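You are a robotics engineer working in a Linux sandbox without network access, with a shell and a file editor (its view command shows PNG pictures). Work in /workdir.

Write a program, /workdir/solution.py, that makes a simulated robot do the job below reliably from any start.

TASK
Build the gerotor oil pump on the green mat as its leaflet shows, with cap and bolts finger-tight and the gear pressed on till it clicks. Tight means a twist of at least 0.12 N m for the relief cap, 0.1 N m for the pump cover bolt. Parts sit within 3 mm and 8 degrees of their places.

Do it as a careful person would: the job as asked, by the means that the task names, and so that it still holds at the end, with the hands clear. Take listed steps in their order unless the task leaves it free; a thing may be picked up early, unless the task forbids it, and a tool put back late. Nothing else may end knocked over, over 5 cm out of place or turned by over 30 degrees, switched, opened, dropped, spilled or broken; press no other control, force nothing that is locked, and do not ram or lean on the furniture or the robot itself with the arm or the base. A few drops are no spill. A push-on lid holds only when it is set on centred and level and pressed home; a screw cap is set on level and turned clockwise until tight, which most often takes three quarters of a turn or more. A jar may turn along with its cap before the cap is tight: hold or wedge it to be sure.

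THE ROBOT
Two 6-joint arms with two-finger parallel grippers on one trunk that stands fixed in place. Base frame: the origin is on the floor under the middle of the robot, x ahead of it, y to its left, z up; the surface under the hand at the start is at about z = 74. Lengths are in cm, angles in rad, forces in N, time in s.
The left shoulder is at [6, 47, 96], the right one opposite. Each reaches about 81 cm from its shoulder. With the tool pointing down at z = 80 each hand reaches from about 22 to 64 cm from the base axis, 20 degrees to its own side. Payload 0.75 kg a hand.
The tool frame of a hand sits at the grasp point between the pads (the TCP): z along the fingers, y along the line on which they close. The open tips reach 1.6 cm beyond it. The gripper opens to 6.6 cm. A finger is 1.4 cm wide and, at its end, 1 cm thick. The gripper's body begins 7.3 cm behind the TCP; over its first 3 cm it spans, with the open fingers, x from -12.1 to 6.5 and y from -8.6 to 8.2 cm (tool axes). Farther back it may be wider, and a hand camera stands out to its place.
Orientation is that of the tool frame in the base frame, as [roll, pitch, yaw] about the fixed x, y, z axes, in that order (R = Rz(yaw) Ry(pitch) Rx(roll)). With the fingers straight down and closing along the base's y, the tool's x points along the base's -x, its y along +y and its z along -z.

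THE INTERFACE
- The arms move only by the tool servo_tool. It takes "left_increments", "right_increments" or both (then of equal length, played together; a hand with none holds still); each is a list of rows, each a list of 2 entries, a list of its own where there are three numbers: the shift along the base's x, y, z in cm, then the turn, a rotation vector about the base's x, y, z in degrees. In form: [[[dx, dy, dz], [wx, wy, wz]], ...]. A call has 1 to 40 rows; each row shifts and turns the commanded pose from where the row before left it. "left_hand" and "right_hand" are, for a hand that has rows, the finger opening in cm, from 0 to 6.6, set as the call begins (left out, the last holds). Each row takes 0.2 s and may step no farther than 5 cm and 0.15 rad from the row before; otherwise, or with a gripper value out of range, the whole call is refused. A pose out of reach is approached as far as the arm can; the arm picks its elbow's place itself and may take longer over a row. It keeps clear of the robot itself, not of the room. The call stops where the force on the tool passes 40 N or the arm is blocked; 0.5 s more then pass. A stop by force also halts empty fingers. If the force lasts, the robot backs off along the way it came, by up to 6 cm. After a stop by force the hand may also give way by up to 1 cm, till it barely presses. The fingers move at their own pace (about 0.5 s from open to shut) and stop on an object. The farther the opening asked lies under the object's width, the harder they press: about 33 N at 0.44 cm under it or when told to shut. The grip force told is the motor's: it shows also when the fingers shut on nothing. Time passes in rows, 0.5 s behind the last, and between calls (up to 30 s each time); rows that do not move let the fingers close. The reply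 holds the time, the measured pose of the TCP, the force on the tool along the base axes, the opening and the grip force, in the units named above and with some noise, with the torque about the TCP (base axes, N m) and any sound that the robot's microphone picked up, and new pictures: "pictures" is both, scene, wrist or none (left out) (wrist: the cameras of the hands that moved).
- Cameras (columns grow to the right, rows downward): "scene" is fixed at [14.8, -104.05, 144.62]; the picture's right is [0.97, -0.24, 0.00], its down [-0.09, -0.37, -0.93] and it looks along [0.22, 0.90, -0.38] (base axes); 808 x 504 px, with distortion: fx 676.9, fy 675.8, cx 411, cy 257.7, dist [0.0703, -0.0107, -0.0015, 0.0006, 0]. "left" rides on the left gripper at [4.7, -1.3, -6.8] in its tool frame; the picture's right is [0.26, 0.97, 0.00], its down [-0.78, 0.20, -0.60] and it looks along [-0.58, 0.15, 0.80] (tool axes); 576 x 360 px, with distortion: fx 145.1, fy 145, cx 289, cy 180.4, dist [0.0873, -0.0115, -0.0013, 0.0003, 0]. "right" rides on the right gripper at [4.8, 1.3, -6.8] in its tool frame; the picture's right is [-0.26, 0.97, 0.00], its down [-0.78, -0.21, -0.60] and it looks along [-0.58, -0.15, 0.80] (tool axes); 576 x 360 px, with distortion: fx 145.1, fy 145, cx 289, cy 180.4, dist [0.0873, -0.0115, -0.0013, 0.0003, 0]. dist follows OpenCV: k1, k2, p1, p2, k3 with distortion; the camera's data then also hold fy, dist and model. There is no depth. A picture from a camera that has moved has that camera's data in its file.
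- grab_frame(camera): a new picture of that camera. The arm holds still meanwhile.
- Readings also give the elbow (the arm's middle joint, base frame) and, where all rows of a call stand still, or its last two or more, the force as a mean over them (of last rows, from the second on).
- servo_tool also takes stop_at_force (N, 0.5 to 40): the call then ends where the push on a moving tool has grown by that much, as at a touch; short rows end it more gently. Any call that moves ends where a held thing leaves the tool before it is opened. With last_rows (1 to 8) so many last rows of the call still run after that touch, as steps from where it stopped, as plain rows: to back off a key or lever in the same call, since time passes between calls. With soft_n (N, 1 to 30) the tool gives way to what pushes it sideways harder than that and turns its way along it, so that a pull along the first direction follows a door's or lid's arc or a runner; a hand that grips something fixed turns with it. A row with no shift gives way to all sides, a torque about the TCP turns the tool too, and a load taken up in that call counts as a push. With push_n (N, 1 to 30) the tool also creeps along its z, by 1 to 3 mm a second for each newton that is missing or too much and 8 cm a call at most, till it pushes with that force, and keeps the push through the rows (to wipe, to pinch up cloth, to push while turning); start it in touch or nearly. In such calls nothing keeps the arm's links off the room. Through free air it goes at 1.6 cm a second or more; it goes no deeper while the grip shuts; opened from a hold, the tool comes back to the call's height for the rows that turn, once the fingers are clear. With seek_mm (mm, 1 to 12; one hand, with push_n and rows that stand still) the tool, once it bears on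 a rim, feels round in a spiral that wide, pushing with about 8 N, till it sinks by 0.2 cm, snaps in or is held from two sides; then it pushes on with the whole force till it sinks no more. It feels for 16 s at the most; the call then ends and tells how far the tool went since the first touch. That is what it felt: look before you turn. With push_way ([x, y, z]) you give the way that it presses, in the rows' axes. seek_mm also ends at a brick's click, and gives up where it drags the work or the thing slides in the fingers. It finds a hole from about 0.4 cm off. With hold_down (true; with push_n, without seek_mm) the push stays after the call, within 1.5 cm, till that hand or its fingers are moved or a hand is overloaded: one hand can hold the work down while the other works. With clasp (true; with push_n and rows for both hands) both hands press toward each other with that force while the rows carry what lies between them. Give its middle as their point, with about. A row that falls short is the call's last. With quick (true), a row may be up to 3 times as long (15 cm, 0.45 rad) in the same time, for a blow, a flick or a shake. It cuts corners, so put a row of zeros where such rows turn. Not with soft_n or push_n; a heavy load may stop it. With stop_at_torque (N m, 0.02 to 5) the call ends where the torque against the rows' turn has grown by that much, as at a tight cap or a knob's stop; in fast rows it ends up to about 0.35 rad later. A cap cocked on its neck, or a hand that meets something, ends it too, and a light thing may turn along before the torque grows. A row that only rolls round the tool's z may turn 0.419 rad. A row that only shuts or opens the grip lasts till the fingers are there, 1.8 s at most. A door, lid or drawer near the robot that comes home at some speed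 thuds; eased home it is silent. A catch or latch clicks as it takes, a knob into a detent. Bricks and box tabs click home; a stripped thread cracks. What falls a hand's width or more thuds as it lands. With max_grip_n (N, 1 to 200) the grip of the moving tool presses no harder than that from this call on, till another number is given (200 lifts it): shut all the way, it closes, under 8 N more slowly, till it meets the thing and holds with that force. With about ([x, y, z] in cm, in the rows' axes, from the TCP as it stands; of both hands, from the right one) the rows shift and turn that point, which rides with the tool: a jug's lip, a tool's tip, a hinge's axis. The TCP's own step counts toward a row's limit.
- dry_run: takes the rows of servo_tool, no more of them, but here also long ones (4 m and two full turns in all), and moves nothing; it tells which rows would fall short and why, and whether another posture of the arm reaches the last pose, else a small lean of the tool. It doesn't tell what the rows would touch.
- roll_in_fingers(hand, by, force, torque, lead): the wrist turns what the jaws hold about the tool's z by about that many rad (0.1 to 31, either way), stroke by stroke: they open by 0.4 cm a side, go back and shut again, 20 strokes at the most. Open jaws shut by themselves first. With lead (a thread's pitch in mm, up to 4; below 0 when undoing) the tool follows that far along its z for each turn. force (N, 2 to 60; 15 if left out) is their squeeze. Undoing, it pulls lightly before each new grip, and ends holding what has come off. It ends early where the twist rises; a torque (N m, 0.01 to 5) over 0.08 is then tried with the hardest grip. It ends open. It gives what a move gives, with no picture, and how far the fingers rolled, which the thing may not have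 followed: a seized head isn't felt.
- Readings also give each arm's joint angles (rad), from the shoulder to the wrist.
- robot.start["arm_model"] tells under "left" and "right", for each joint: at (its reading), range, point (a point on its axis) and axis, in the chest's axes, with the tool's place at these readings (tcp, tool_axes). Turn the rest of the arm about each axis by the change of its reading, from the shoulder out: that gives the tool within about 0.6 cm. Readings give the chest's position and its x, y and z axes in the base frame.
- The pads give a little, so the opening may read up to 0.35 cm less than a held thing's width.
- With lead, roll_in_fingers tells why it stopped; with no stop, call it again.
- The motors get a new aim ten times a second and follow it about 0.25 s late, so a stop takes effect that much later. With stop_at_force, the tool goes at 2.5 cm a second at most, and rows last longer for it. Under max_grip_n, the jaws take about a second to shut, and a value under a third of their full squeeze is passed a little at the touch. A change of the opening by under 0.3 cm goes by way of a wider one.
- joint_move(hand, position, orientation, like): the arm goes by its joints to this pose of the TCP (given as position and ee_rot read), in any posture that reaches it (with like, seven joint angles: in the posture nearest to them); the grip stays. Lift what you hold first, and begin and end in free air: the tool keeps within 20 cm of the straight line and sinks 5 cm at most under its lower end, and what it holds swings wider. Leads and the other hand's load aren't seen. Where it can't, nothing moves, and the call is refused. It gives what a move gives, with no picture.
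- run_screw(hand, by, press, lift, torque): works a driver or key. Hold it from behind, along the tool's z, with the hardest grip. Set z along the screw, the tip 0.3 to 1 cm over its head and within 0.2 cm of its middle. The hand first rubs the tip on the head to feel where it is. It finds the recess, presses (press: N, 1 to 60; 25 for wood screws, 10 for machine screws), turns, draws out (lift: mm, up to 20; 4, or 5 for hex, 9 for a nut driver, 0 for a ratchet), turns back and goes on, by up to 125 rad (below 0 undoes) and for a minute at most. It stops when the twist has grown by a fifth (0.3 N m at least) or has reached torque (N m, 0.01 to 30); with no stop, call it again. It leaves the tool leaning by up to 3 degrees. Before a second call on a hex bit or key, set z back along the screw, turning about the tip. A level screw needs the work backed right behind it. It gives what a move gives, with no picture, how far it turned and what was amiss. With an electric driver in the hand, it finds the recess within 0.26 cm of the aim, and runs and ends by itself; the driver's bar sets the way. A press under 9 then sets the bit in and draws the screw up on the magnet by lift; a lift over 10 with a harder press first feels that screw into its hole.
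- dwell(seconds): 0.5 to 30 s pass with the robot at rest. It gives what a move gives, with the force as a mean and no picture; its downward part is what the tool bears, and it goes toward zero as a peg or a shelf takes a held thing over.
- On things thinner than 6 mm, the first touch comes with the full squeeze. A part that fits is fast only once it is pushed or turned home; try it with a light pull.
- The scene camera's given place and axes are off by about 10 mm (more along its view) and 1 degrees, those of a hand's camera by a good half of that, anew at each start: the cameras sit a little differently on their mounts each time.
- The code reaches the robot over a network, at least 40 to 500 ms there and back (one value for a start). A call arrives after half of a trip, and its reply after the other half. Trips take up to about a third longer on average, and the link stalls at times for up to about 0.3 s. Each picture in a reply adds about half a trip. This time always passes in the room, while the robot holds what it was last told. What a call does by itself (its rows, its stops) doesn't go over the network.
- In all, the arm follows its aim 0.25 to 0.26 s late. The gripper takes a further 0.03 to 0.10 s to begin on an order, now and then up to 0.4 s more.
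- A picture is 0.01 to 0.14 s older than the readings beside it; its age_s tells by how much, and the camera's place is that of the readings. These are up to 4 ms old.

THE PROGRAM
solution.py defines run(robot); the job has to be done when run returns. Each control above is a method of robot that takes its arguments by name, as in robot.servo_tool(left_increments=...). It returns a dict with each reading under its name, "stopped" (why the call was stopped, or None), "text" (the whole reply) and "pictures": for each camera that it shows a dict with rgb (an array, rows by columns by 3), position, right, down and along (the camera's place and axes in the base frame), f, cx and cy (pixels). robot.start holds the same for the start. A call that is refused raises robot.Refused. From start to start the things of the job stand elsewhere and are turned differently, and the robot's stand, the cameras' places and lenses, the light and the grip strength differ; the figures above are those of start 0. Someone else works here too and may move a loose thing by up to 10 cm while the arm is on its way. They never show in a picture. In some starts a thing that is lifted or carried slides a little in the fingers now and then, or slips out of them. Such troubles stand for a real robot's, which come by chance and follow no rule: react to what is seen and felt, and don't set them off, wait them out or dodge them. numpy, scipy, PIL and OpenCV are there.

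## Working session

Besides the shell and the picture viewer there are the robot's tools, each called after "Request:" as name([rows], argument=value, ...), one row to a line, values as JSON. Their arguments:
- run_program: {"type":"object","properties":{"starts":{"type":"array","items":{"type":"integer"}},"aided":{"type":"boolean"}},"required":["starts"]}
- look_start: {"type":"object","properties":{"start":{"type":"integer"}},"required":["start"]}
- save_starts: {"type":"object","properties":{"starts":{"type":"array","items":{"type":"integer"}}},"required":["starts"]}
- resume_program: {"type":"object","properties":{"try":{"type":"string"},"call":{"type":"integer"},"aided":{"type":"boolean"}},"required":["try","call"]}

Start 0 reads:
time: 0.0
left_position: [28.11, 7.31, 105.84]
left_ee_rot: [3.132, -0.003, -3.141]
left_force: [0.0, -0.3, -0.2]
left_ft_torque: [0.04, 0.02, -0.02]
left_gripper_width: 6.62
left_gripper_force: 0.1
left_joint angles: [1.063, 0.351, 0.0, 1.098, 0.0, 1.705, 1.061]
left_elbow: [13.7, 33.03, 122.2]
right_position: [42.11, -26.24, 103.4]
right_ee_rot: [-3.136, -0.01, -3.14]
right_force: [1.0, -0.2, -0.4]
right_ft_torque: [-0.01, 0.0, 0.01]
right_gripper_width: 6.58
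right_gripper_force: 0.1
right_joint angles: [0.522, 0.204, 0.0, 1.395, 0.0, 1.555, 0.52]
right_elbow: [16.15, -41.24, 124.27]
chest position: [0.02, -0.01, 96.01]
chest axes: [[1.0, 0.0, 0.0], [0.0, 1.0, 0.0], [0.0, 0.0, 1.0]]
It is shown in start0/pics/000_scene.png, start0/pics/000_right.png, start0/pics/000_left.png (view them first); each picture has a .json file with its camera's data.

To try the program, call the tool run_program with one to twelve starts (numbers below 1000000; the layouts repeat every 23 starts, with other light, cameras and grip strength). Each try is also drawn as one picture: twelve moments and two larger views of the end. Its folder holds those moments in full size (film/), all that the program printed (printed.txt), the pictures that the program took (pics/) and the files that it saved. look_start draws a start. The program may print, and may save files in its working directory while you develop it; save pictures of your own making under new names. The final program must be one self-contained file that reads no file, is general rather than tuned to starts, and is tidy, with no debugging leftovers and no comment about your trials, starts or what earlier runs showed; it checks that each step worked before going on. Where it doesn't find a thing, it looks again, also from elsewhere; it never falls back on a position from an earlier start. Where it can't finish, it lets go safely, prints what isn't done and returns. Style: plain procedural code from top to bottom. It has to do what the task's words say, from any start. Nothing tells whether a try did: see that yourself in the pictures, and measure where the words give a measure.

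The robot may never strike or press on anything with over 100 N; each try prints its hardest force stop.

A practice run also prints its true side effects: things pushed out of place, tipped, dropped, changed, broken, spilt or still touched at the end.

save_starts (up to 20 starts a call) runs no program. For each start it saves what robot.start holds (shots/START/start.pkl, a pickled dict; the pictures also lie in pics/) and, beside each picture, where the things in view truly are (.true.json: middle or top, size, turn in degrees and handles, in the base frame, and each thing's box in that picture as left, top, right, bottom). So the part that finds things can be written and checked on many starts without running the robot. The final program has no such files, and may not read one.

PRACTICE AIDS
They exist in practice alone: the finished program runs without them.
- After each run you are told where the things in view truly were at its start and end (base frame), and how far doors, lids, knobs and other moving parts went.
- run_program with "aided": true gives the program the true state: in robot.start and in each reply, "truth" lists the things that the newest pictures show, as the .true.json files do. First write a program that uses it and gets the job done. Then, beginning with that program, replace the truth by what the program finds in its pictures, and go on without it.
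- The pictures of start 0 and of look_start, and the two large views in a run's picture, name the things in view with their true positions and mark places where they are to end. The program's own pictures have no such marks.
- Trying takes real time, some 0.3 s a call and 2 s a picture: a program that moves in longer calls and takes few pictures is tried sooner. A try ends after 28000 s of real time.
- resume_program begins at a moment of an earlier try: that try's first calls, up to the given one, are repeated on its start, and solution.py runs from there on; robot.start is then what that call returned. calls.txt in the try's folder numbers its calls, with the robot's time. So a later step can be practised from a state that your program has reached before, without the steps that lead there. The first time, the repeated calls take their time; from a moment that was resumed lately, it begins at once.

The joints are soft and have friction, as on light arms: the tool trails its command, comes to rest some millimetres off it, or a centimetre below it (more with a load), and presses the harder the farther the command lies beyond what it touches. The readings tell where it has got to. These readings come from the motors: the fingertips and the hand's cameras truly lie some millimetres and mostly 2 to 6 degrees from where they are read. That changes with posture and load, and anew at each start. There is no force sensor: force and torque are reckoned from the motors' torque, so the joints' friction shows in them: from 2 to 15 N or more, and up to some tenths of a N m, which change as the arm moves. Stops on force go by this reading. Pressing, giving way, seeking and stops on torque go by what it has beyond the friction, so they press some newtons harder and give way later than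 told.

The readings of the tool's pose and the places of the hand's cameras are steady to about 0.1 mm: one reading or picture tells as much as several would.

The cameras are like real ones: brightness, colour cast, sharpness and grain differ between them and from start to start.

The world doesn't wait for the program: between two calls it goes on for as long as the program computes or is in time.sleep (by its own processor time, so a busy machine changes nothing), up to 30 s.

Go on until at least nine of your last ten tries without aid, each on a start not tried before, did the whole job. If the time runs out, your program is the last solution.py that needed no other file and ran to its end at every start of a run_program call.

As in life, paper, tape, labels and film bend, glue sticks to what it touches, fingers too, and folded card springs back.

```bash
cd /workdir; ls -laR . | head -50; cat start0/pics/*.json; nproc; free -g; python3 -c "import cv2, scipy, numpy; print(cv2.__version__, scipy.__version__, numpy.__version__)"; pip list 2>/dev/null
```

```text
.:
total 16
drwxr-xr-x  4 agent agent 4096 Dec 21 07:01 .
drwxr-xr-x 22 root  root  4096 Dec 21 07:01 ..
drwxr-xr-x  2 agent agent 4096 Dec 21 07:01 pics
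drwxr-xr-x  3 agent agent 4096 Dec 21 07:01 start0

./pics:
total 8
drwxr-xr-x 2 agent agent 4096 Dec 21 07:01 .
drwxr-xr-x 4 agent agent 4096 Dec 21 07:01 ..

./start0:
total 12
drwxr-xr-x 3 agent agent 4096 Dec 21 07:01 .
drwxr-xr-x 4 agent agent 4096 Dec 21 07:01 ..
drwxr-xr-x 2 agent agent 4096 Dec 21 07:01 pics

./start0/pics:
total 1180
drwxr-xr-x 2 agent agent   4096 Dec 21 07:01 .
drwxr-xr-x 3 agent agent   4096 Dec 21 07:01 ..
-rw-r--r-- 1 agent agent    274 Jan  1  1970 000_left.json
-rw-r--r-- 1 agent agent 301074 Jan  1  1970 000_left.png
-rw-r--r-- 1 agent agent    278 Jan  1  1970 000_right.json
-rw-r--r-- 1 agent agent 330699 Jan  1  1970 000_right.png
-rw-r--r-- 1 agent agent    275 Jan  1  1970 000_scene.json
-rw-r--r-- 1 agent agent 550100 Jan  1  1970 000_scene.png
{"position": [23.46, 5.97, 112.67], "right": [-0.2567, 0.9664, 0.0121], "down": [0.7784, 0.1994, 0.5953], "along": [0.5728, 0.1621, -0.8034], "f": 145.1, "cx": 289.0, "cy": 180.4, "fy": 145.0, "dist": [0.0873, -0.0115, -0.0013, 0.0003, 0], "model": "radial", "age_s": 0.045}{"position": [37.49, -24.92, 110.13], "right": [0.2533, 0.9674, -0.0074], "down": [0.7827, -0.2004, 0.5894], "along": [0.5686, -0.1552, -0.8078], "f": 145.1, "cx": 289.0, "cy": 180.4, "fy": 145.0, "dist": [0.0873, -0.0115, -0.0013, 0.0003, 0], "model": "radial", "age_s": 0.016}{"position": [14.8, -104.05, 144.62], "right": [0.9703, -0.2418, 0.0], "down": [-0.0914, -0.3668, -0.9258], "along": [0.2239, 0.8983, -0.378], "f": 676.9, "cx": 411.0, "cy": 257.7, "fy": 675.8, "dist": [0.0703, -0.0107, -0.0015, 0.0006, 0], "model": "radial", "age_s": 0.086}2
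               total        used        free      shared  buff/cache   available
Mem:               3           0           3           0           0           3
Swap:              0           0           0
4.12.0 1.16.1 2.3.5
```

View /workdir/start0/pics/000_scene.png

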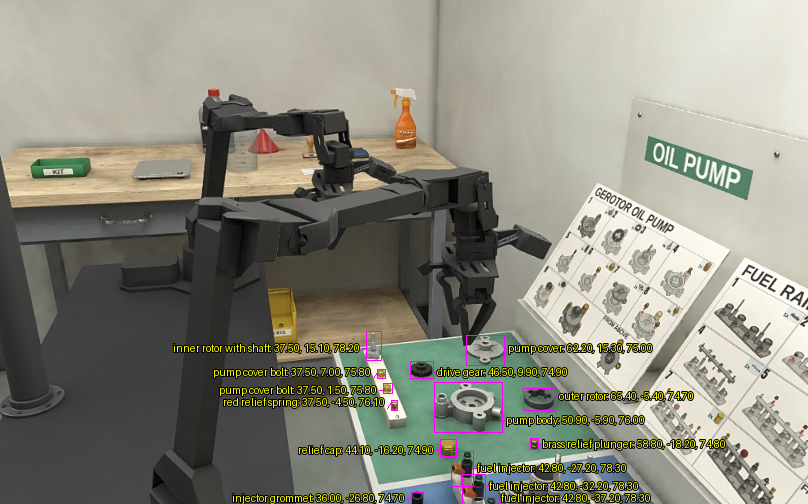

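View /workdir/start0/pics/000_right.png

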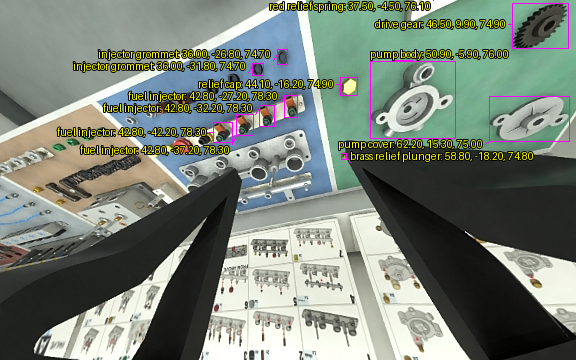

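View /workdir/start0/pics/000_left.png

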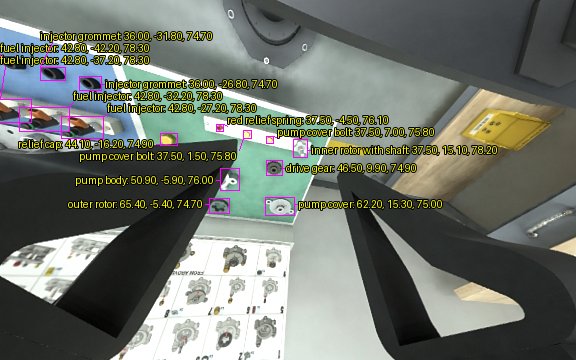

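Request:
save_starts(starts=[0,1,2,3,4,5,6,7,8,9,10,11])

```text
shots/0: start.pkl, pics/000_scene.true.json, pics/000_right.true.json, pics/000_left.true.json
shots/1: start.pkl, pics/000_scene.true.json, pics/000_right.true.json, pics/000_left.true.json
shots/2: start.pkl, pics/000_scene.true.json, pics/000_right.true.json, pics/000_left.true.json
shots/3: start.pkl, pics/000_scene.true.json, pics/000_right.true.json, pics/000_left.true.json
shots/4: start.pkl, pics/000_scene.true.json, pics/000_right.true.json, pics/000_left.true.json
shots/5: start.pkl, pics/000_scene.true.json, pics/000_right.true.json, pics/000_left.true.json
shots/6: start.pkl, pics/000_scene.true.json, pics/000_right.true.json, pics/000_left.true.json
shots/7: start.pkl, pics/000_scene.true.json, pics/000_right.true.json, pics/000_left.true.json
shots/8: start.pkl, pics/000_scene.true.json, pics/000_right.true.json, pics/000_left.true.json
shots/9: start.pkl, pics/000_scene.true.json, pics/000_right.true.json, pics/000_left.true.json
shots/10: start.pkl, pics/000_scene.true.json, pics/000_right.true.json, pics/000_left.true.json
shots/11: start.pkl, pics/000_scene.true.json, pics/000_right.true.json, pics/000_left.true.json
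```

```bash
cd /workdir; ls -R shots/0; cat shots/0/pics/000_scene.true.json; echo; python3 -c "
import pickle
s=pickle.load(open('shots/0/start.pkl','rb'))
for k,v in s.items():
    if k!='pictures': print(k,':',v)
for k,v in s['pictures'].items(): print(k,{a:(b if a!='rgb' else b.shape) for a,b in v.items()})
"
```

```text
shots/0:
pics
start.pkl

shots/0/pics:
000_left.json
000_left.png
000_left.true.json
000_right.json
000_right.png
000_right.true.json
000_scene.json
000_scene.png
000_scene.true.json
{"time_s": 0.0, "things": [{"name": "pump body", "centre": [50.9, -5.9, 76.0], "size": [12.0, 12.2, 4.1], "yaw": 86.0, "tilt": 0, "foot_top_z": [74.0, 78.1], "box": [434, 382, 502, 432]}, {"name": "outer rotor", "centre": [65.4, -5.4, 74.7], "size": [5.5, 5.6, 1.4], "yaw": 160.0, "tilt": 0, "foot_top_z": [74.0, 75.4], "box": [523, 388, 555, 410]}, {"name": "inner rotor with shaft", "centre": [37.5, 15.1, 78.2], "size": [3.6, 3.6, 6.6], "yaw": -65.0, "tilt": 0, "foot_top_z": [74.9, 81.5], "box": [366, 331, 381, 360]}, {"name": "pump cover", "centre": [62.2, 15.3, 75.0], "size": [12.0, 8.0, 2.0], "yaw": -110.0, "tilt": 0, "foot_top_z": [74.0, 76.0], "box": [466, 335, 504, 365]}, {"name": "brass relief plunger", "centre": [58.8, -18.2, 74.8], "size": [1.2, 1.2, 1.6], "yaw": 1.0, "tilt": 0, "foot_top_z": [74.0, 75.6], "box": [530, 438, 538, 449]}, {"name": "red relief spring", "centre": [37.5, -4.5, 76.1], "size": [1.1, 1.1, 2.4], "yaw": -90.0, "tilt": 0, "foot_top_z": [74.9, 77.3], "box": [391, 400, 397, 410]}, {"name": "pump cover bolt", "centre": [37.5, 7.0, 75.8], "size": [1.7, 1.7, 2.6], "yaw": -90.0, "tilt": 0, "foot_top_z": [74.5, 77.1], "box": [377, 369, 385, 378]}, {"name": "pump cover bolt", "centre": [37.5, 1.5, 75.8], "size": [1.7, 1.7, 2.6], "yaw": -90.0, "tilt":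 0, "foot_top_z": [74.5, 77.1], "box": [383, 383, 392, 393]}, {"name": "relief cap", "centre": [44.1, -16.2, 74.9], "size": [2.2, 2.5, 1.9], "yaw": 18.0, "tilt": 0, "foot_top_z": [74.0, 75.9], "box": [440, 439, 456, 456]}, {"name": "drive gear", "centre": [46.5, 9.9, 74.9], "size": [4.6, 4.6, 1.8], "yaw": -49.0, "tilt": 0, "foot_top_z": [74.0, 75.8], "box": [410, 361, 433, 378]}, {"name": "fuel injector", "centre": [42.8, -27.2, 78.3], "size": [1.7, 3.2, 7.6], "yaw": -90.0, "tilt": 0, "foot_top_z": [74.5, 82.1], "box": [451, 451, 473, 486]}, {"name": "fuel injector", "centre": [42.8, -32.2, 78.3], "size": [1.7, 3.2, 7.6], "yaw": -90.0, "tilt": 0, "foot_top_z": [74.5, 82.1], "box": [462, 474, 485, 510]}, {"name": "fuel injector", "centre": [42.8, -37.2, 78.3], "size": [1.7, 3.2, 7.6], "yaw": -90.0, "tilt": 0, "foot_top_z": [74.5, 82.1], "box": [473, 497, 497, 516]}, {"name": "injector grommet", "centre": [36.0, -26.8, 74.7], "size": [1.8, 1.7, 1.5], "yaw": -90.0, "tilt": 0, "foot_top_z": [74.0, 75.5], "box": [411, 492, 423, 507]}, {"name": "fuel injector", "centre": [42.8, -42.2, 78.3], "size": [1.7, 3.2, 7.6], "yaw": -90.0, "tilt": 0, "foot_top_z": [74.5, 82.1]}, {"name": "injector grommet", "centre": [36.0, -31.8, 74.7], "size": [1.8, 1.7, 1.5], "yaw": -90.0, "tilt": 0, "foot_top_z": [74.0, 75.5]}]}
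stopped : None
text : time: 0.0
left_position: [28.11, 7.31, 105.84]
left_ee_rot: [3.132, -0.003, -3.141]
left_force: [0.0, -0.3, -0.2]
left_ft_torque: [0.04, 0.02, -0.02]
left_gripper_width: 6.62
left_gripper_force: 0.1
left_joint angles: [1.063, 0.351, 0.0, 1.098, 0.0, 1.705, 1.061]
left_elbow: [13.7, 33.03, 122.2]
right_position: [42.11, -26.24, 103.4]
right_ee_rot: [-3.136, -0.01, -3.14]
right_force: [1.0, -0.2, -0.4]
right_ft_torque: [-0.01, 0.0, 0.01]
right_gripper_width: 6.58
right_gripper_force: 0.1
right_joint angles: [0.522, 0.204, 0.0, 1.395, 0.0, 1.555, 0.52]
right_elbow: [16.15, -41.24, 124.27]
chest position: [0.02, -0.01, 96.01]
chest axes: [[1.0, 0.0, 0.0], [0.0, 1.0, 0.0], [0.0, 0.0, 1.0]]
time : 0.0
left_position : [28.11, 7.31, 105.84]
left_ee_rot : [3.132, -0.003, -3.141]
left_force : [0.0, -0.3, -0.2]
left_ft_torque : [0.04, 0.02, -0.02]
left_gripper_width : 6.62
left_gripper_force : 0.1
left_joint angles : [1.063, 0.351, 0.0, 1.098, 0.0, 1.705, 1.061]
left_elbow : [13.7, 33.03, 122.2]
right_position : [42.11, -26.24, 103.4]
right_ee_rot : [-3.136, -0.01, -3.14]
right_force : [1.0, -0.2, -0.4]
right_ft_torque : [-0.01, 0.0, 0.01]
right_gripper_width : 6.58
right_gripper_force : 0.1
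right_joint angles : [0.522, 0.204, 0.0, 1.395, 0.0, 1.555, 0.52]
right_elbow : [16.15, -41.24, 124.27]
chest position : [0.02, -0.01, 96.01]
chest axes : [[1.0, 0.0, 0.0], [0.0, 1.0, 0.0], [0.0, 0.0, 1.0]]
arm_model : {'left': {'at': [1.06325, 0.35029, 0.0, 1.09711, -0.0007, 1.70606, 1.06168], 'range': [[-3.05433, 3.05433], [-1.81514, 1.22173], [0.0, 0.0], [0.03491, 3.10669], [-3.05433, 3.05433], [-1.8326, 2.19911], [-3.05433, 3.05433]], 'point': [[6.0, 47.0, -4.8], [6.0, 47.0, 0.0], [6.0, 47.0, 0.0], [13.72, 33.11, 26.13], [23.37, 15.77, 28.6], [28.2, 7.1, 29.83], [28.14, 7.21, 19.35]], 'axis': [[0.0, 0.0, -1.0], [0.8739, 0.4861, 0.0], [0.0, 0.0, 0.0], [0.8739, 0.4861, 0.0], [-0.4824, 0.8673, -0.1231], [0.8739, 0.4862, 0.0008], [0.005, -0.0107, 0.9999]], 'slides': [False, False, False, False, False, False, False], 'tcp': [28.1, 7.31, 9.85], 'tool_axes': [[-1.0, 0.0006, 0.0043], [0.0007, 0.9999, 0.0107], [-0.0043, 0.0107, -0.9999]]}, 'right': {'at': [0.52185, 0.20368, 0.0, 1.39434, 0.00052, 1.55561, 0.51976], 'range': [[-3.05433, 3.05433], [-1.81514, 1.22173], [0.0, 0.0], [0.03491, 3.10669], [-3.05433, 3.05433], [-1.8326, 2.19911], [-3.05433, 3.05433]], 'point': [[6.0, -47.0, -4.81], [6.0, -47.0, 0.0], [6.0, -47.0, 0.0], [16.32, -41.07, 28.18], [33.65, -31.1, 27.63], [42.31, -26.12, 27.36], [42.2, -26.18, 16.89]], 'axis': [[0.0, 0.0, 1.0], [-0.4984, 0.8669, 0.0], [0.0, 0.0, 0.0], [-0.4984, 0.8669, 0.0], [0.8666, 0.4983, -0.0271], [-0.4984, 0.8669, 0.0006], [-0.0107, -0.0055, -0.9999]], 'slides': [False, False, False, False, False, False, False], 'tcp': [42.11, -26.23, 7.39], 'tool_axes': [[-1.0, -0.0012, 0.0099], [-0.0013, 1.0, -0.0055], [-0.0099, -0.0055, -0.9999]]}}
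scene {'position': array([  14.8 , -104.05,  144.62]), 'right': array([ 0.9703, -0.2418,  0.    ]), 'down': array([-0.0914, -0.3668, -0.9258]), 'along': array([ 0.2239,  0.8983, -0.378 ]), 'f': 676.9, 'cx': 411.0, 'cy': 257.7, 'fy': 675.8, 'dist': array([ 0.0703, -0.0107, -0.0015,  0.0006,  0.    ]), 'model': 'radial', 'age_s': 0.086, 'rgb': (504, 808, 3)}
right {'position': array([ 37.49, -24.92, 110.13]), 'right': array([ 0.2533,  0.9674, -0.0074]), 'down': array([ 0.7827, -0.2004,  0.5894]), 'along': array([ 0.5686, -0.1552, -0.8078]), 'f': 145.1, 'cx': 289.0, 'cy': 180.4, 'fy': 145.0, 'dist': array([ 0.0873, -0.0115, -0.0013,  0.0003,  0.    ]), 'model': 'radial', 'age_s': 0.016, 'rgb': (360, 576, 3)}
left {'position': array([ 23.46,   5.97, 112.67]), 'right': array([-0.2567,  0.9664,  0.0121]), 'down': array([0.7784, 0.1994, 0.5953]), 'along': array([ 0.5728,  0.1621, -0.8034]), 'f': 145.1, 'cx': 289.0, 'cy': 180.4, 'fy': 145.0, 'dist': array([ 0.0873, -0.0115, -0.0013,  0.0003,  0.    ]), 'model': 'radial', 'age_s': 0.045, 'rgb': (360, 576, 3)}
```

Request:
save_starts(starts=[12,13,14,15,16,17,18,19,20,21,22])

```text
shots/12: start.pkl, pics/000_scene.true.json, pics/000_right.true.json, pics/000_left.true.json
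shots/13: start.pkl, pics/000_scene.true.json, pics/000_right.true.json, pics/000_left.true.json
shots/14: start.pkl, pics/000_scene.true.json, pics/000_right.true.json, pics/000_left.true.json
shots/15: start.pkl, pics/000_scene.true.json, pics/000_right.true.json, pics/000_left.true.json
shots/16: start.pkl, pics/000_scene.true.json, pics/000_right.true.json, pics/000_left.true.json
shots/17: start.pkl, pics/000_scene.true.json, pics/000_right.true.json, pics/000_left.true.json
shots/18: start.pkl, pics/000_scene.true.json, pics/000_right.true.json, pics/000_left.true.json
shots/19: start.pkl, pics/000_scene.true.json, pics/000_right.true.json, pics/000_left.true.json
shots/20: start.pkl, pics/000_scene.true.json, pics/000_right.true.json, pics/000_left.true.json
shots/21: start.pkl, pics/000_scene.true.json, pics/000_right.true.json, pics/000_left.true.json
shots/22: start.pkl, pics/000_scene.true.json, pics/000_right.true.json, pics/000_left.true.json
```

```bash
cd /workdir; cat > tools_show.py <<'E'
import json,pickle,glob
for s in range(23):
    th={}
    for c in ['scene','left','right']:
        for t in json.load(open(f'shots/{s}/pics/000_{c}.true.json'))['things']:
            th[(t['name'],tuple(t['centre']))]=t
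    st=pickle.load(open(f'shots/{s}/start.pkl','rb'))
    print('==',s,'L',st['left_position'],'R',st['right_position'],'cam',st['pictures']['scene']['position'])
    print('   '+'; '.join(f"{t['name']} {t['centre']} y{t['yaw']:.0f}" for k,t in sorted(th.items()) if 'injec' not in t['name']))
E
python3 tools_show.py
```

```text
== 0 L [28.11, 7.31, 105.84] R [42.11, -26.24, 103.4] cam [  14.8  -104.05  144.62]
   brass relief plunger [58.8, -18.2, 74.8] y1; drive gear [46.5, 9.9, 74.9] y-49; inner rotor with shaft [37.5, 15.1, 78.2] y-65; outer rotor [65.4, -5.4, 74.7] y160; pump body [50.9, -5.9, 76.0] y86; pump cover [62.2, 15.3, 75.0] y-110; pump cover bolt [37.5, 1.5, 75.8] y-90; pump cover bolt [37.5, 7.0, 75.8] y-90; red relief spring [37.5, -4.5, 76.1] y-90; relief cap [44.1, -16.2, 74.9] y18
== 1 L [34.9, 6.24, 102.12] R [36.39, -20.57, 101.32] cam [ 35.12 -82.24 122.06]
   brass relief plunger [31.9, 2.4, 74.8] y33; drive gear [48.7, -29.7, 74.9] y124; inner rotor with shaft [37.5, 5.1, 78.2] y-65; outer rotor [49.4, 1.5, 74.7] y7; pump body [56.5, -13.0, 76.0] y-64; pump cover [64.3, 3.7, 75.0] y-67; pump cover bolt [37.5, -8.5, 75.8] y-90; pump cover bolt [37.5, -3.0, 75.8] y-90; red relief spring [37.5, -14.5, 76.1] y-90; relief cap [42.0, -17.9, 74.9] y178
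== 2 L [32.63, 13.58, 99.66] R [27.47, -9.4, 106.78] cam [  5.97 -10.8  203.38]
   brass relief plunger [52.3, 0.3, 74.8] y-43; drive gear [55.3, -13.4, 74.9] y33; inner rotor with shaft [32.5, 15.1, 78.2] y-65; outer rotor [50.7, 9.5, 74.7] y-153; pump body [42.2, -2.8, 76.0] y175; pump cover [62.2, 13.5, 75.0] y102; pump cover bolt [32.5, 1.6, 75.8] y-90; pump cover bolt [32.5, 7.1, 75.8] y-90; red relief spring [32.5, -4.4, 76.1] y-90; relief cap [27.3, -8.9, 74.9] y59
== 3 L [38.07, 17.36, 98.68] R [26.34, -12.13, 107.95] cam [-37.96 -53.92 126.26]
   brass relief plunger [51.4, 5.7, 74.8] y84; drive gear [42.7, -21.7, 74.9] y121; inner rotor with shaft [32.5, 10.1, 78.2] y-65; outer rotor [41.0, 10.5, 74.7] y-121; pump body [53.2, -5.3, 76.0] y-47; pump cover [62.3, 13.0, 75.0] y45; pump cover bolt [32.5, -3.5, 75.8] y-90; pump cover bolt [32.5, 2.0, 75.8] y-90; red relief spring [32.5, -9.5, 76.1] y-90; relief cap [53.3, -19.8, 74.9] y21
== 4 L [28.47, 5.83, 108.05] R [31.55, -16.03, 108.13] cam [ 37.28 -83.49 117.76]
   brass relief plunger [32.9, 0.4, 74.8] y-18; drive gear [55.3, -30.2, 74.9] y48; inner rotor with shaft [37.5, 5.1, 78.2] y-65; outer rotor [44.6, 2.9, 74.7] y19; pump body [51.5, -14.1, 76.0] y50; pump cover [56.0, 3.2, 75.0] y65; pump cover bolt [37.5, -8.5, 75.8] y-90; pump cover bolt [37.5, -3.0, 75.8] y-90; red relief spring [37.5, -14.5, 76.1] y-90; relief cap [64.0, -16.4, 74.9] y-99
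== 5 L [27.23, 10.08, 106.84] R [32.26, -14.54, 104.98] cam [ -9.05 -47.1  167.33]
   brass relief plunger [61.0, -14.5, 74.8] y-8; drive gear [32.8, -5.5, 74.9] y-177; inner rotor with shaft [37.5, 15.1, 78.2] y-65; outer rotor [46.1, 12.1, 74.7] y-124; pump body [46.7, -17.3, 76.0] y105; pump cover [58.0, 2.1, 75.0] y-119; pump cover bolt [37.5, 1.5, 75.8] y-90; pump cover bolt [37.5, 7.0, 75.8] y-90; red relief spring [37.5, -4.5, 76.1] y-90; relief cap [48.1, -0.6, 74.9] y57
== 6 L [38.72, 30.25, 103.83] R [34.81, -6.37, 100.36] cam [-45.27 -52.73 185.36]
   brass relief plunger [30.6, -6.2, 74.8] y-97; drive gear [45.5, -9.2, 74.9] y98; inner rotor with shaft [32.5, 25.1, 78.2] y-65; outer rotor [46.3, 26.2, 74.7] y-68; pump body [45.1, 7.0, 76.0] y30; pump cover [59.0, 27.4, 75.0] y179; pump cover bolt [32.5, 11.5, 75.8] y-90; pump cover bolt [32.5, 17.0, 75.8] y-90; red relief spring [32.5, 5.5, 76.1] y-90; relief cap [36.9, -11.1, 74.9] y-17
== 7 L [35.39, 22.41, 107.01] R [35.24, -3.27, 100.22] cam [ 16.45 -81.43 162.78]
   brass relief plunger [39.9, 10.8, 74.8] y180; drive gear [37.4, -6.0, 74.9] y116; inner rotor with shaft [32.5, 25.1, 78.2] y-65; outer rotor [43.4, 18.2, 74.7] y39; pump body [53.6, 3.4, 76.0] y-43; pump cover [57.4, 20.6, 75.0] y178; pump cover bolt [32.5, 11.5, 75.8] y-90; pump cover bolt [32.5, 17.0, 75.8] y-90; red relief spring [32.5, 5.5, 76.1] y-90; relief cap [36.5, 4.5, 74.9] y60
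== 8 L [40.26, 26.33, 104.65] R [34.49, -7.8, 100.36] cam [-20.3  -33.21 169.35]
   brass relief plunger [47.8, -14.3, 74.8] y112; drive gear [40.1, 5.9, 74.9] y-86; inner rotor with shaft [32.5, 20.1, 78.2] y-65; outer rotor [40.0, 15.0, 74.7] y13; pump body [52.1, 0.1, 76.0] y99; pump cover [59.8, 19.5, 75.0] y-82; pump cover bolt [32.5, 6.5, 75.8] y-90; pump cover bolt [32.5, 12.0, 75.8] y-90; red relief spring [32.5, 0.5, 76.1] y-90; relief cap [46.7, 16.1, 74.9] y88
== 9 L [34.96, 5.65, 100.44] R [36.55, -25.16, 105.44] cam [  -4.23 -114.82  128.04]
   brass relief plunger [38.4, -4.5, 74.8] y-84; drive gear [29.7, -31.8, 74.9] y-16; inner rotor with shaft [32.5, 0.1, 78.2] y-65; outer rotor [62.8, -3.0, 74.7] y-127; pump body [60.2, -24.0, 76.0] y-155; pump cover [44.6, -19.4, 75.0] y-88; pump cover bolt [32.5, -13.5, 75.8] y-90; pump cover bolt [32.5, -8.0, 75.8] y-90; red relief spring [32.5, -19.5, 76.1] y-90; relief cap [61.0, -10.6, 74.9] y24
== 10 L [28.34, 6.3, 105.78] R [35.05, -22.86, 100.95] cam [  -2.43 -100.14  142.97]
   brass relief plunger [55.0, -24.5, 74.8] y108; drive gear [46.4, -22.5, 74.9] y108; inner rotor with shaft [42.5, 10.1, 78.2] y-65; outer rotor [51.4, -9.4, 74.7] y3; pump body [66.4, -17.4, 76.0] y-35; pump cover [57.7, 9.3, 75.0] y93; pump cover bolt [42.5, -3.4, 75.8] y-90; pump cover bolt [42.5, 2.1, 75.8] y-90; red relief spring [42.5, -9.4, 76.1] y-90; relief cap [47.1, -15.6, 74.9] y-75
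== 11 L [34.9, 6.05, 102.66] R [42.29, -32.26, 99.22] cam [-93.6  -82.54 195.37]
   brass relief plunger [34.8, -25.7, 74.8] y-115; drive gear [50.3, -24.7, 74.9] y-101; inner rotor with shaft [37.5, 5.1, 78.2] y-65; outer rotor [46.8, -3.9, 74.7] y20; pump body [59.9, -9.9, 76.0] y95; pump cover [62.6, 5.6, 75.0] y-72; pump cover bolt [37.5, -8.5, 75.8] y-90; pump cover bolt [37.5, -3.0, 75.8] y-90; red relief spring [37.5, -14.5, 76.1] y-90; relief cap [45.4, -18.4, 74.9] y153
== 12 L [35.32, 2.11, 95.54] R [40.01, -34.39, 100.03] cam [-11.48 -19.91 204.46]
   brass relief plunger [63.7, -11.7, 74.8] y-17; drive gear [61.9, -20.1, 74.9] y-52; inner rotor with shaft [32.5, 0.1, 78.2] y-65; outer rotor [41.7, -1.8, 74.7] y-163; pump body [46.5, -16.1, 76.0] y-79; pump cover [55.4, -0.1, 75.0] y-22; pump cover bolt [32.5, -13.5, 75.8] y-90; pump cover bolt [32.5, -8.0, 75.8] y-90; red relief spring [32.5, -19.5, 76.1] y-90; relief cap [47.2, -26.4, 74.9] y2
== 13 L [28.75, 3.59, 105.22] R [43.65, -37.35, 106.37] cam [ -15.73 -109.64  146.15]
   brass relief plunger [39.9, -20.6, 74.8] y-105; drive gear [38.7, -29.1, 74.9] y-169; inner rotor with shaft [32.5, 5.1, 78.2] y-65; outer rotor [60.7, -14.5, 74.7] y-162; pump body [49.1, -16.5, 76.0] y-86; pump cover [50.8, 1.2, 75.0] y117; pump cover bolt [32.5, -8.5, 75.8] y-90; pump cover bolt [32.5, -3.0, 75.8] y-90; red relief spring [32.5, -14.5, 76.1] y-90; relief cap [41.1, -5.3, 74.9] y-83
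== 14 L [37.36, 18.75, 98.3] R [33.38, -11.77, 102.18] cam [ 30.87 -99.55 181.35]
   brass relief plunger [61.4, 15.4, 74.8] y137; drive gear [59.6, 24.0, 74.9] y178; inner rotor with shaft [30.0, 8.9, 78.2] y-20; oil pump leaflet [73.0, 30.2, 95.3] y-44; outer rotor [36.7, 17.4, 74.7] y114; pump body [51.2, 8.3, 76.0] y-63; pump cover [45.0, 24.0, 75.0] y-40; pump cover bolt [35.7, 3.2, 75.8] y-45; pump cover bolt [39.6, -0.7, 75.8] y-45; red relief spring [43.8, -4.9, 76.1] y-45; relief cap [58.9, -8.1, 74.9] y150
== 15 L [39.63, 28.37, 101.36] R [28.12, -7.18, 106.09] cam [ 43.35 -53.49 170.25]
   brass relief plunger [54.6, -2.4, 74.8] y103; drive gear [48.6, 0.5, 74.9] y-53; inner rotor with shaft [30.0, 8.9, 78.2] y-20; oil pump leaflet [72.4, 30.2, 95.3] y-46; outer rotor [42.1, 11.7, 74.7] y27; pump body [57.2, 7.9, 76.0] y-38; pump cover [45.9, 25.3, 75.0] y-154; pump cover bolt [35.7, 3.2, 75.8] y-45; pump cover bolt [39.6, -0.7, 75.8] y-45; red relief spring [43.8, -4.9, 76.1] y-45; relief cap [59.6, 22.0, 74.9] y2
== 16 L [34.43, 8.33, 100.76] R [30.68, -17.65, 107.91] cam [-56.26 -33.85 208.12]
   brass relief plunger [27.2, -21.5, 74.8] y50; drive gear [55.3, -18.4, 74.9] y-149; inner rotor with shaft [32.5, 15.1, 78.2] y-65; outer rotor [43.5, 9.7, 74.7] y-19; pump body [46.2, -5.4, 76.0] y-174; pump cover [62.2, 3.5, 75.0] y-94; pump cover bolt [32.5, 1.5, 75.8] y-90; pump cover bolt [32.5, 7.0, 75.8] y-90; red relief spring [32.5, -4.5, 76.1] y-90; relief cap [37.3, -17.7, 74.9] y59
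== 17 L [28.72, 3.91, 104.98] R [33.44, -25.2, 107.95] cam [-41.29 -48.51 125.83]
   brass relief plunger [53.0, -8.8, 74.8] y136; drive gear [47.7, -4.6, 74.9] y-8; inner rotor with shaft [37.5, 5.1, 78.2] y-65; outer rotor [45.4, 7.7, 74.7] y-49; pump body [65.6, -15.5, 76.0] y127; pump cover [58.3, -0.9, 75.0] y-1; pump cover bolt [37.5, -8.4, 75.8] y-90; pump cover bolt [37.5, -2.9, 75.8] y-90; red relief spring [37.5, -14.4, 76.1] y-90; relief cap [42.6, -19.4, 74.9] y-27
== 18 L [30.83, 17.43, 107.33] R [28.01, -7.6, 106.75] cam [-37.08 -46.62 123.31]
   brass relief plunger [39.2, 8.9, 74.8] y71; drive gear [51.7, 18.1, 74.9] y-92; inner rotor with shaft [32.5, 20.1, 78.2] y-65; outer rotor [43.2, 26.4, 74.7] y-128; pump body [43.8, -1.2, 76.0] y174; pump cover [63.2, 13.5, 75.0] y-100; pump cover bolt [32.5, 6.5, 75.8] y-90; pump cover bolt [32.5, 12.0, 75.8] y-90; red relief spring [32.5, 0.5, 76.1] y-90; relief cap [35.3, -14.5, 74.9] y-122
== 19 L [31.93, 15.38, 101.85] R [33.26, -12.14, 103.27] cam [ -6.63 -95.11 133.64]
   brass relief plunger [34.7, -12.1, 74.8] y-12; drive gear [59.8, -2.0, 74.9] y-176; inner rotor with shaft [32.5, 15.1, 78.2] y-65; outer rotor [42.0, 15.1, 74.7] y-110; pump body [47.1, -8.4, 76.0] y122; pump cover [62.7, 11.1, 75.0] y-70; pump cover bolt [32.5, 1.5, 75.8] y-90; pump cover bolt [32.5, 7.0, 75.8] y-90; red relief spring [32.5, -4.5, 76.1] y-90; relief cap [38.1, 4.4, 74.9] y82
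== 20 L [32.82, 13.34, 103.12] R [39.26, -14.12, 96.2] cam [-17.4  -60.73 203.31]
   brass relief plunger [51.5, 5.3, 74.8] y-56; drive gear [26.8, 4.2, 74.9] y-109; inner rotor with shaft [32.5, 15.1, 78.2] y-65; outer rotor [41.8, 10.9, 74.7] y22; pump body [54.3, -13.9, 76.0] y102; pump cover [63.1, 12.7, 75.0] y91; pump cover bolt [32.5, 1.6, 75.8] y-90; pump cover bolt [32.5, 7.1, 75.8] y-90; red relief spring [32.5, -4.4, 76.1] y-90; relief cap [51.1, 11.8, 74.9] y122
== 21 L [32.98, 12.88, 99.67] R [33.29, -11.96, 100.78] cam [ 21.5  -70.9  116.26]
   brass relief plunger [50.1, 13.2, 74.8] y-7; drive gear [64.5, -18.4, 74.9] y-72; inner rotor with shaft [37.5, 15.1, 78.2] y-65; outer rotor [45.0, 16.5, 74.7] y179; pump body [55.2, -1.0, 76.0] y168; pump cover [63.5, 18.3, 75.0] y139; pump cover bolt [37.5, 1.5, 75.8] y-90; pump cover bolt [37.5, 7.0, 75.8] y-90; red relief spring [37.5, -4.5, 76.1] y-90; relief cap [45.5, -18.6, 74.9] y-61
== 22 L [31.44, 16.45, 107.43] R [32.43, -14.31, 105.6] cam [-42.23 -30.31 213.41]
   brass relief plunger [46.8, -7.2, 74.8] y19; drive gear [44.6, -15.5, 74.9] y63; inner rotor with shaft [37.5, 15.1, 78.2] y-65; outer rotor [46.1, 13.7, 74.7] y83; pump body [50.8, 2.2, 76.0] y-96; pump cover [67.7, 12.3, 75.0] y48; pump cover bolt [37.5, 1.5, 75.8] y-90; pump cover bolt [37.5, 7.0, 75.8] y-90; red relief spring [37.5, -4.5, 76.1] y-90; relief cap [51.1, -13.6, 74.9] y34
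```

```bash
cd /workdir; mkdir -p v; python3 -c "
import pickle,cv2,numpy as np
ims=[pickle.load(open(f'shots/{s}/start.pkl','rb'))['pictures']['scene']['rgb'] for s in range(12)]
for k in range(2):
  m=np.vstack([np.hstack(ims[k*6+i*2:k*6+i*2+2]) for i in range(3)])
  cv2.imwrite(f'v/sc{k}.png',m[...,::-1])
"
```

```text
(no output)
```

View /workdir/v/sc0.png

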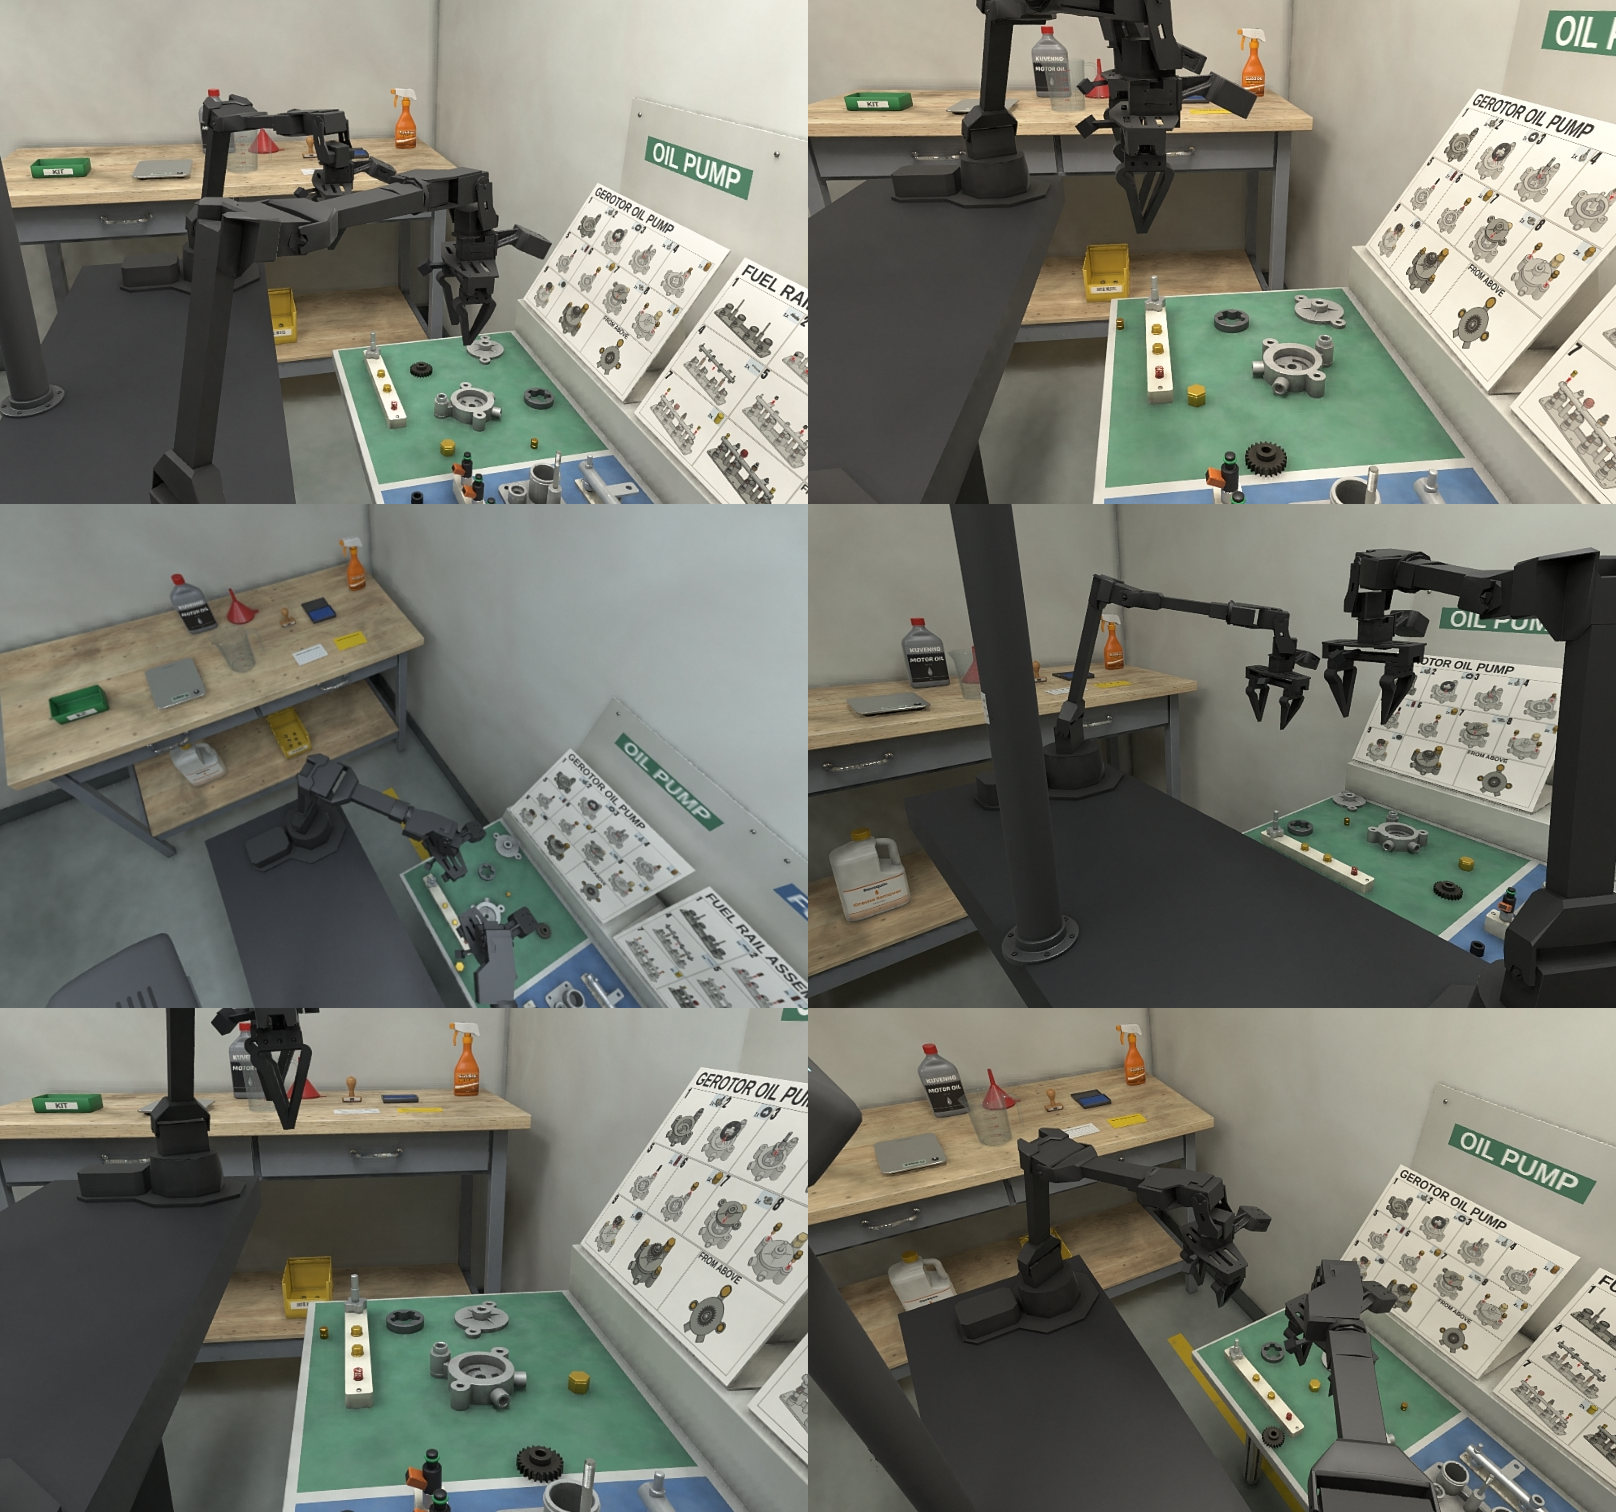

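```bash
cd /workdir; python3 -c "
import pickle,cv2,numpy as np
g=lambda s:pickle.load(open(f'shots/{s}/start.pkl','rb'))['pictures']['scene']['rgb']
cv2.imwrite('v/a.png',cv2.resize(g(1)[80:400,540:808,::-1],None,fx=4,fy=4,interpolation=cv2.INTER_CUBIC))
cv2.imwrite('v/b.png',cv2.resize(g(4)[250:490,300:620,::-1],None,fx=5,fy=5,interpolation=cv2.INTER_CUBIC))
ims=[g(s) for s in range(6,23)]+[g(0)]
for k in range(3):
  m=np.vstack([np.hstack(ims[k*6+i*2:k*6+i*2+2]) for i in range(3)])
  cv2.imwrite(f'v/sc{k+1}.png',m[...,::-1])
"
```

```text
(no output)
```

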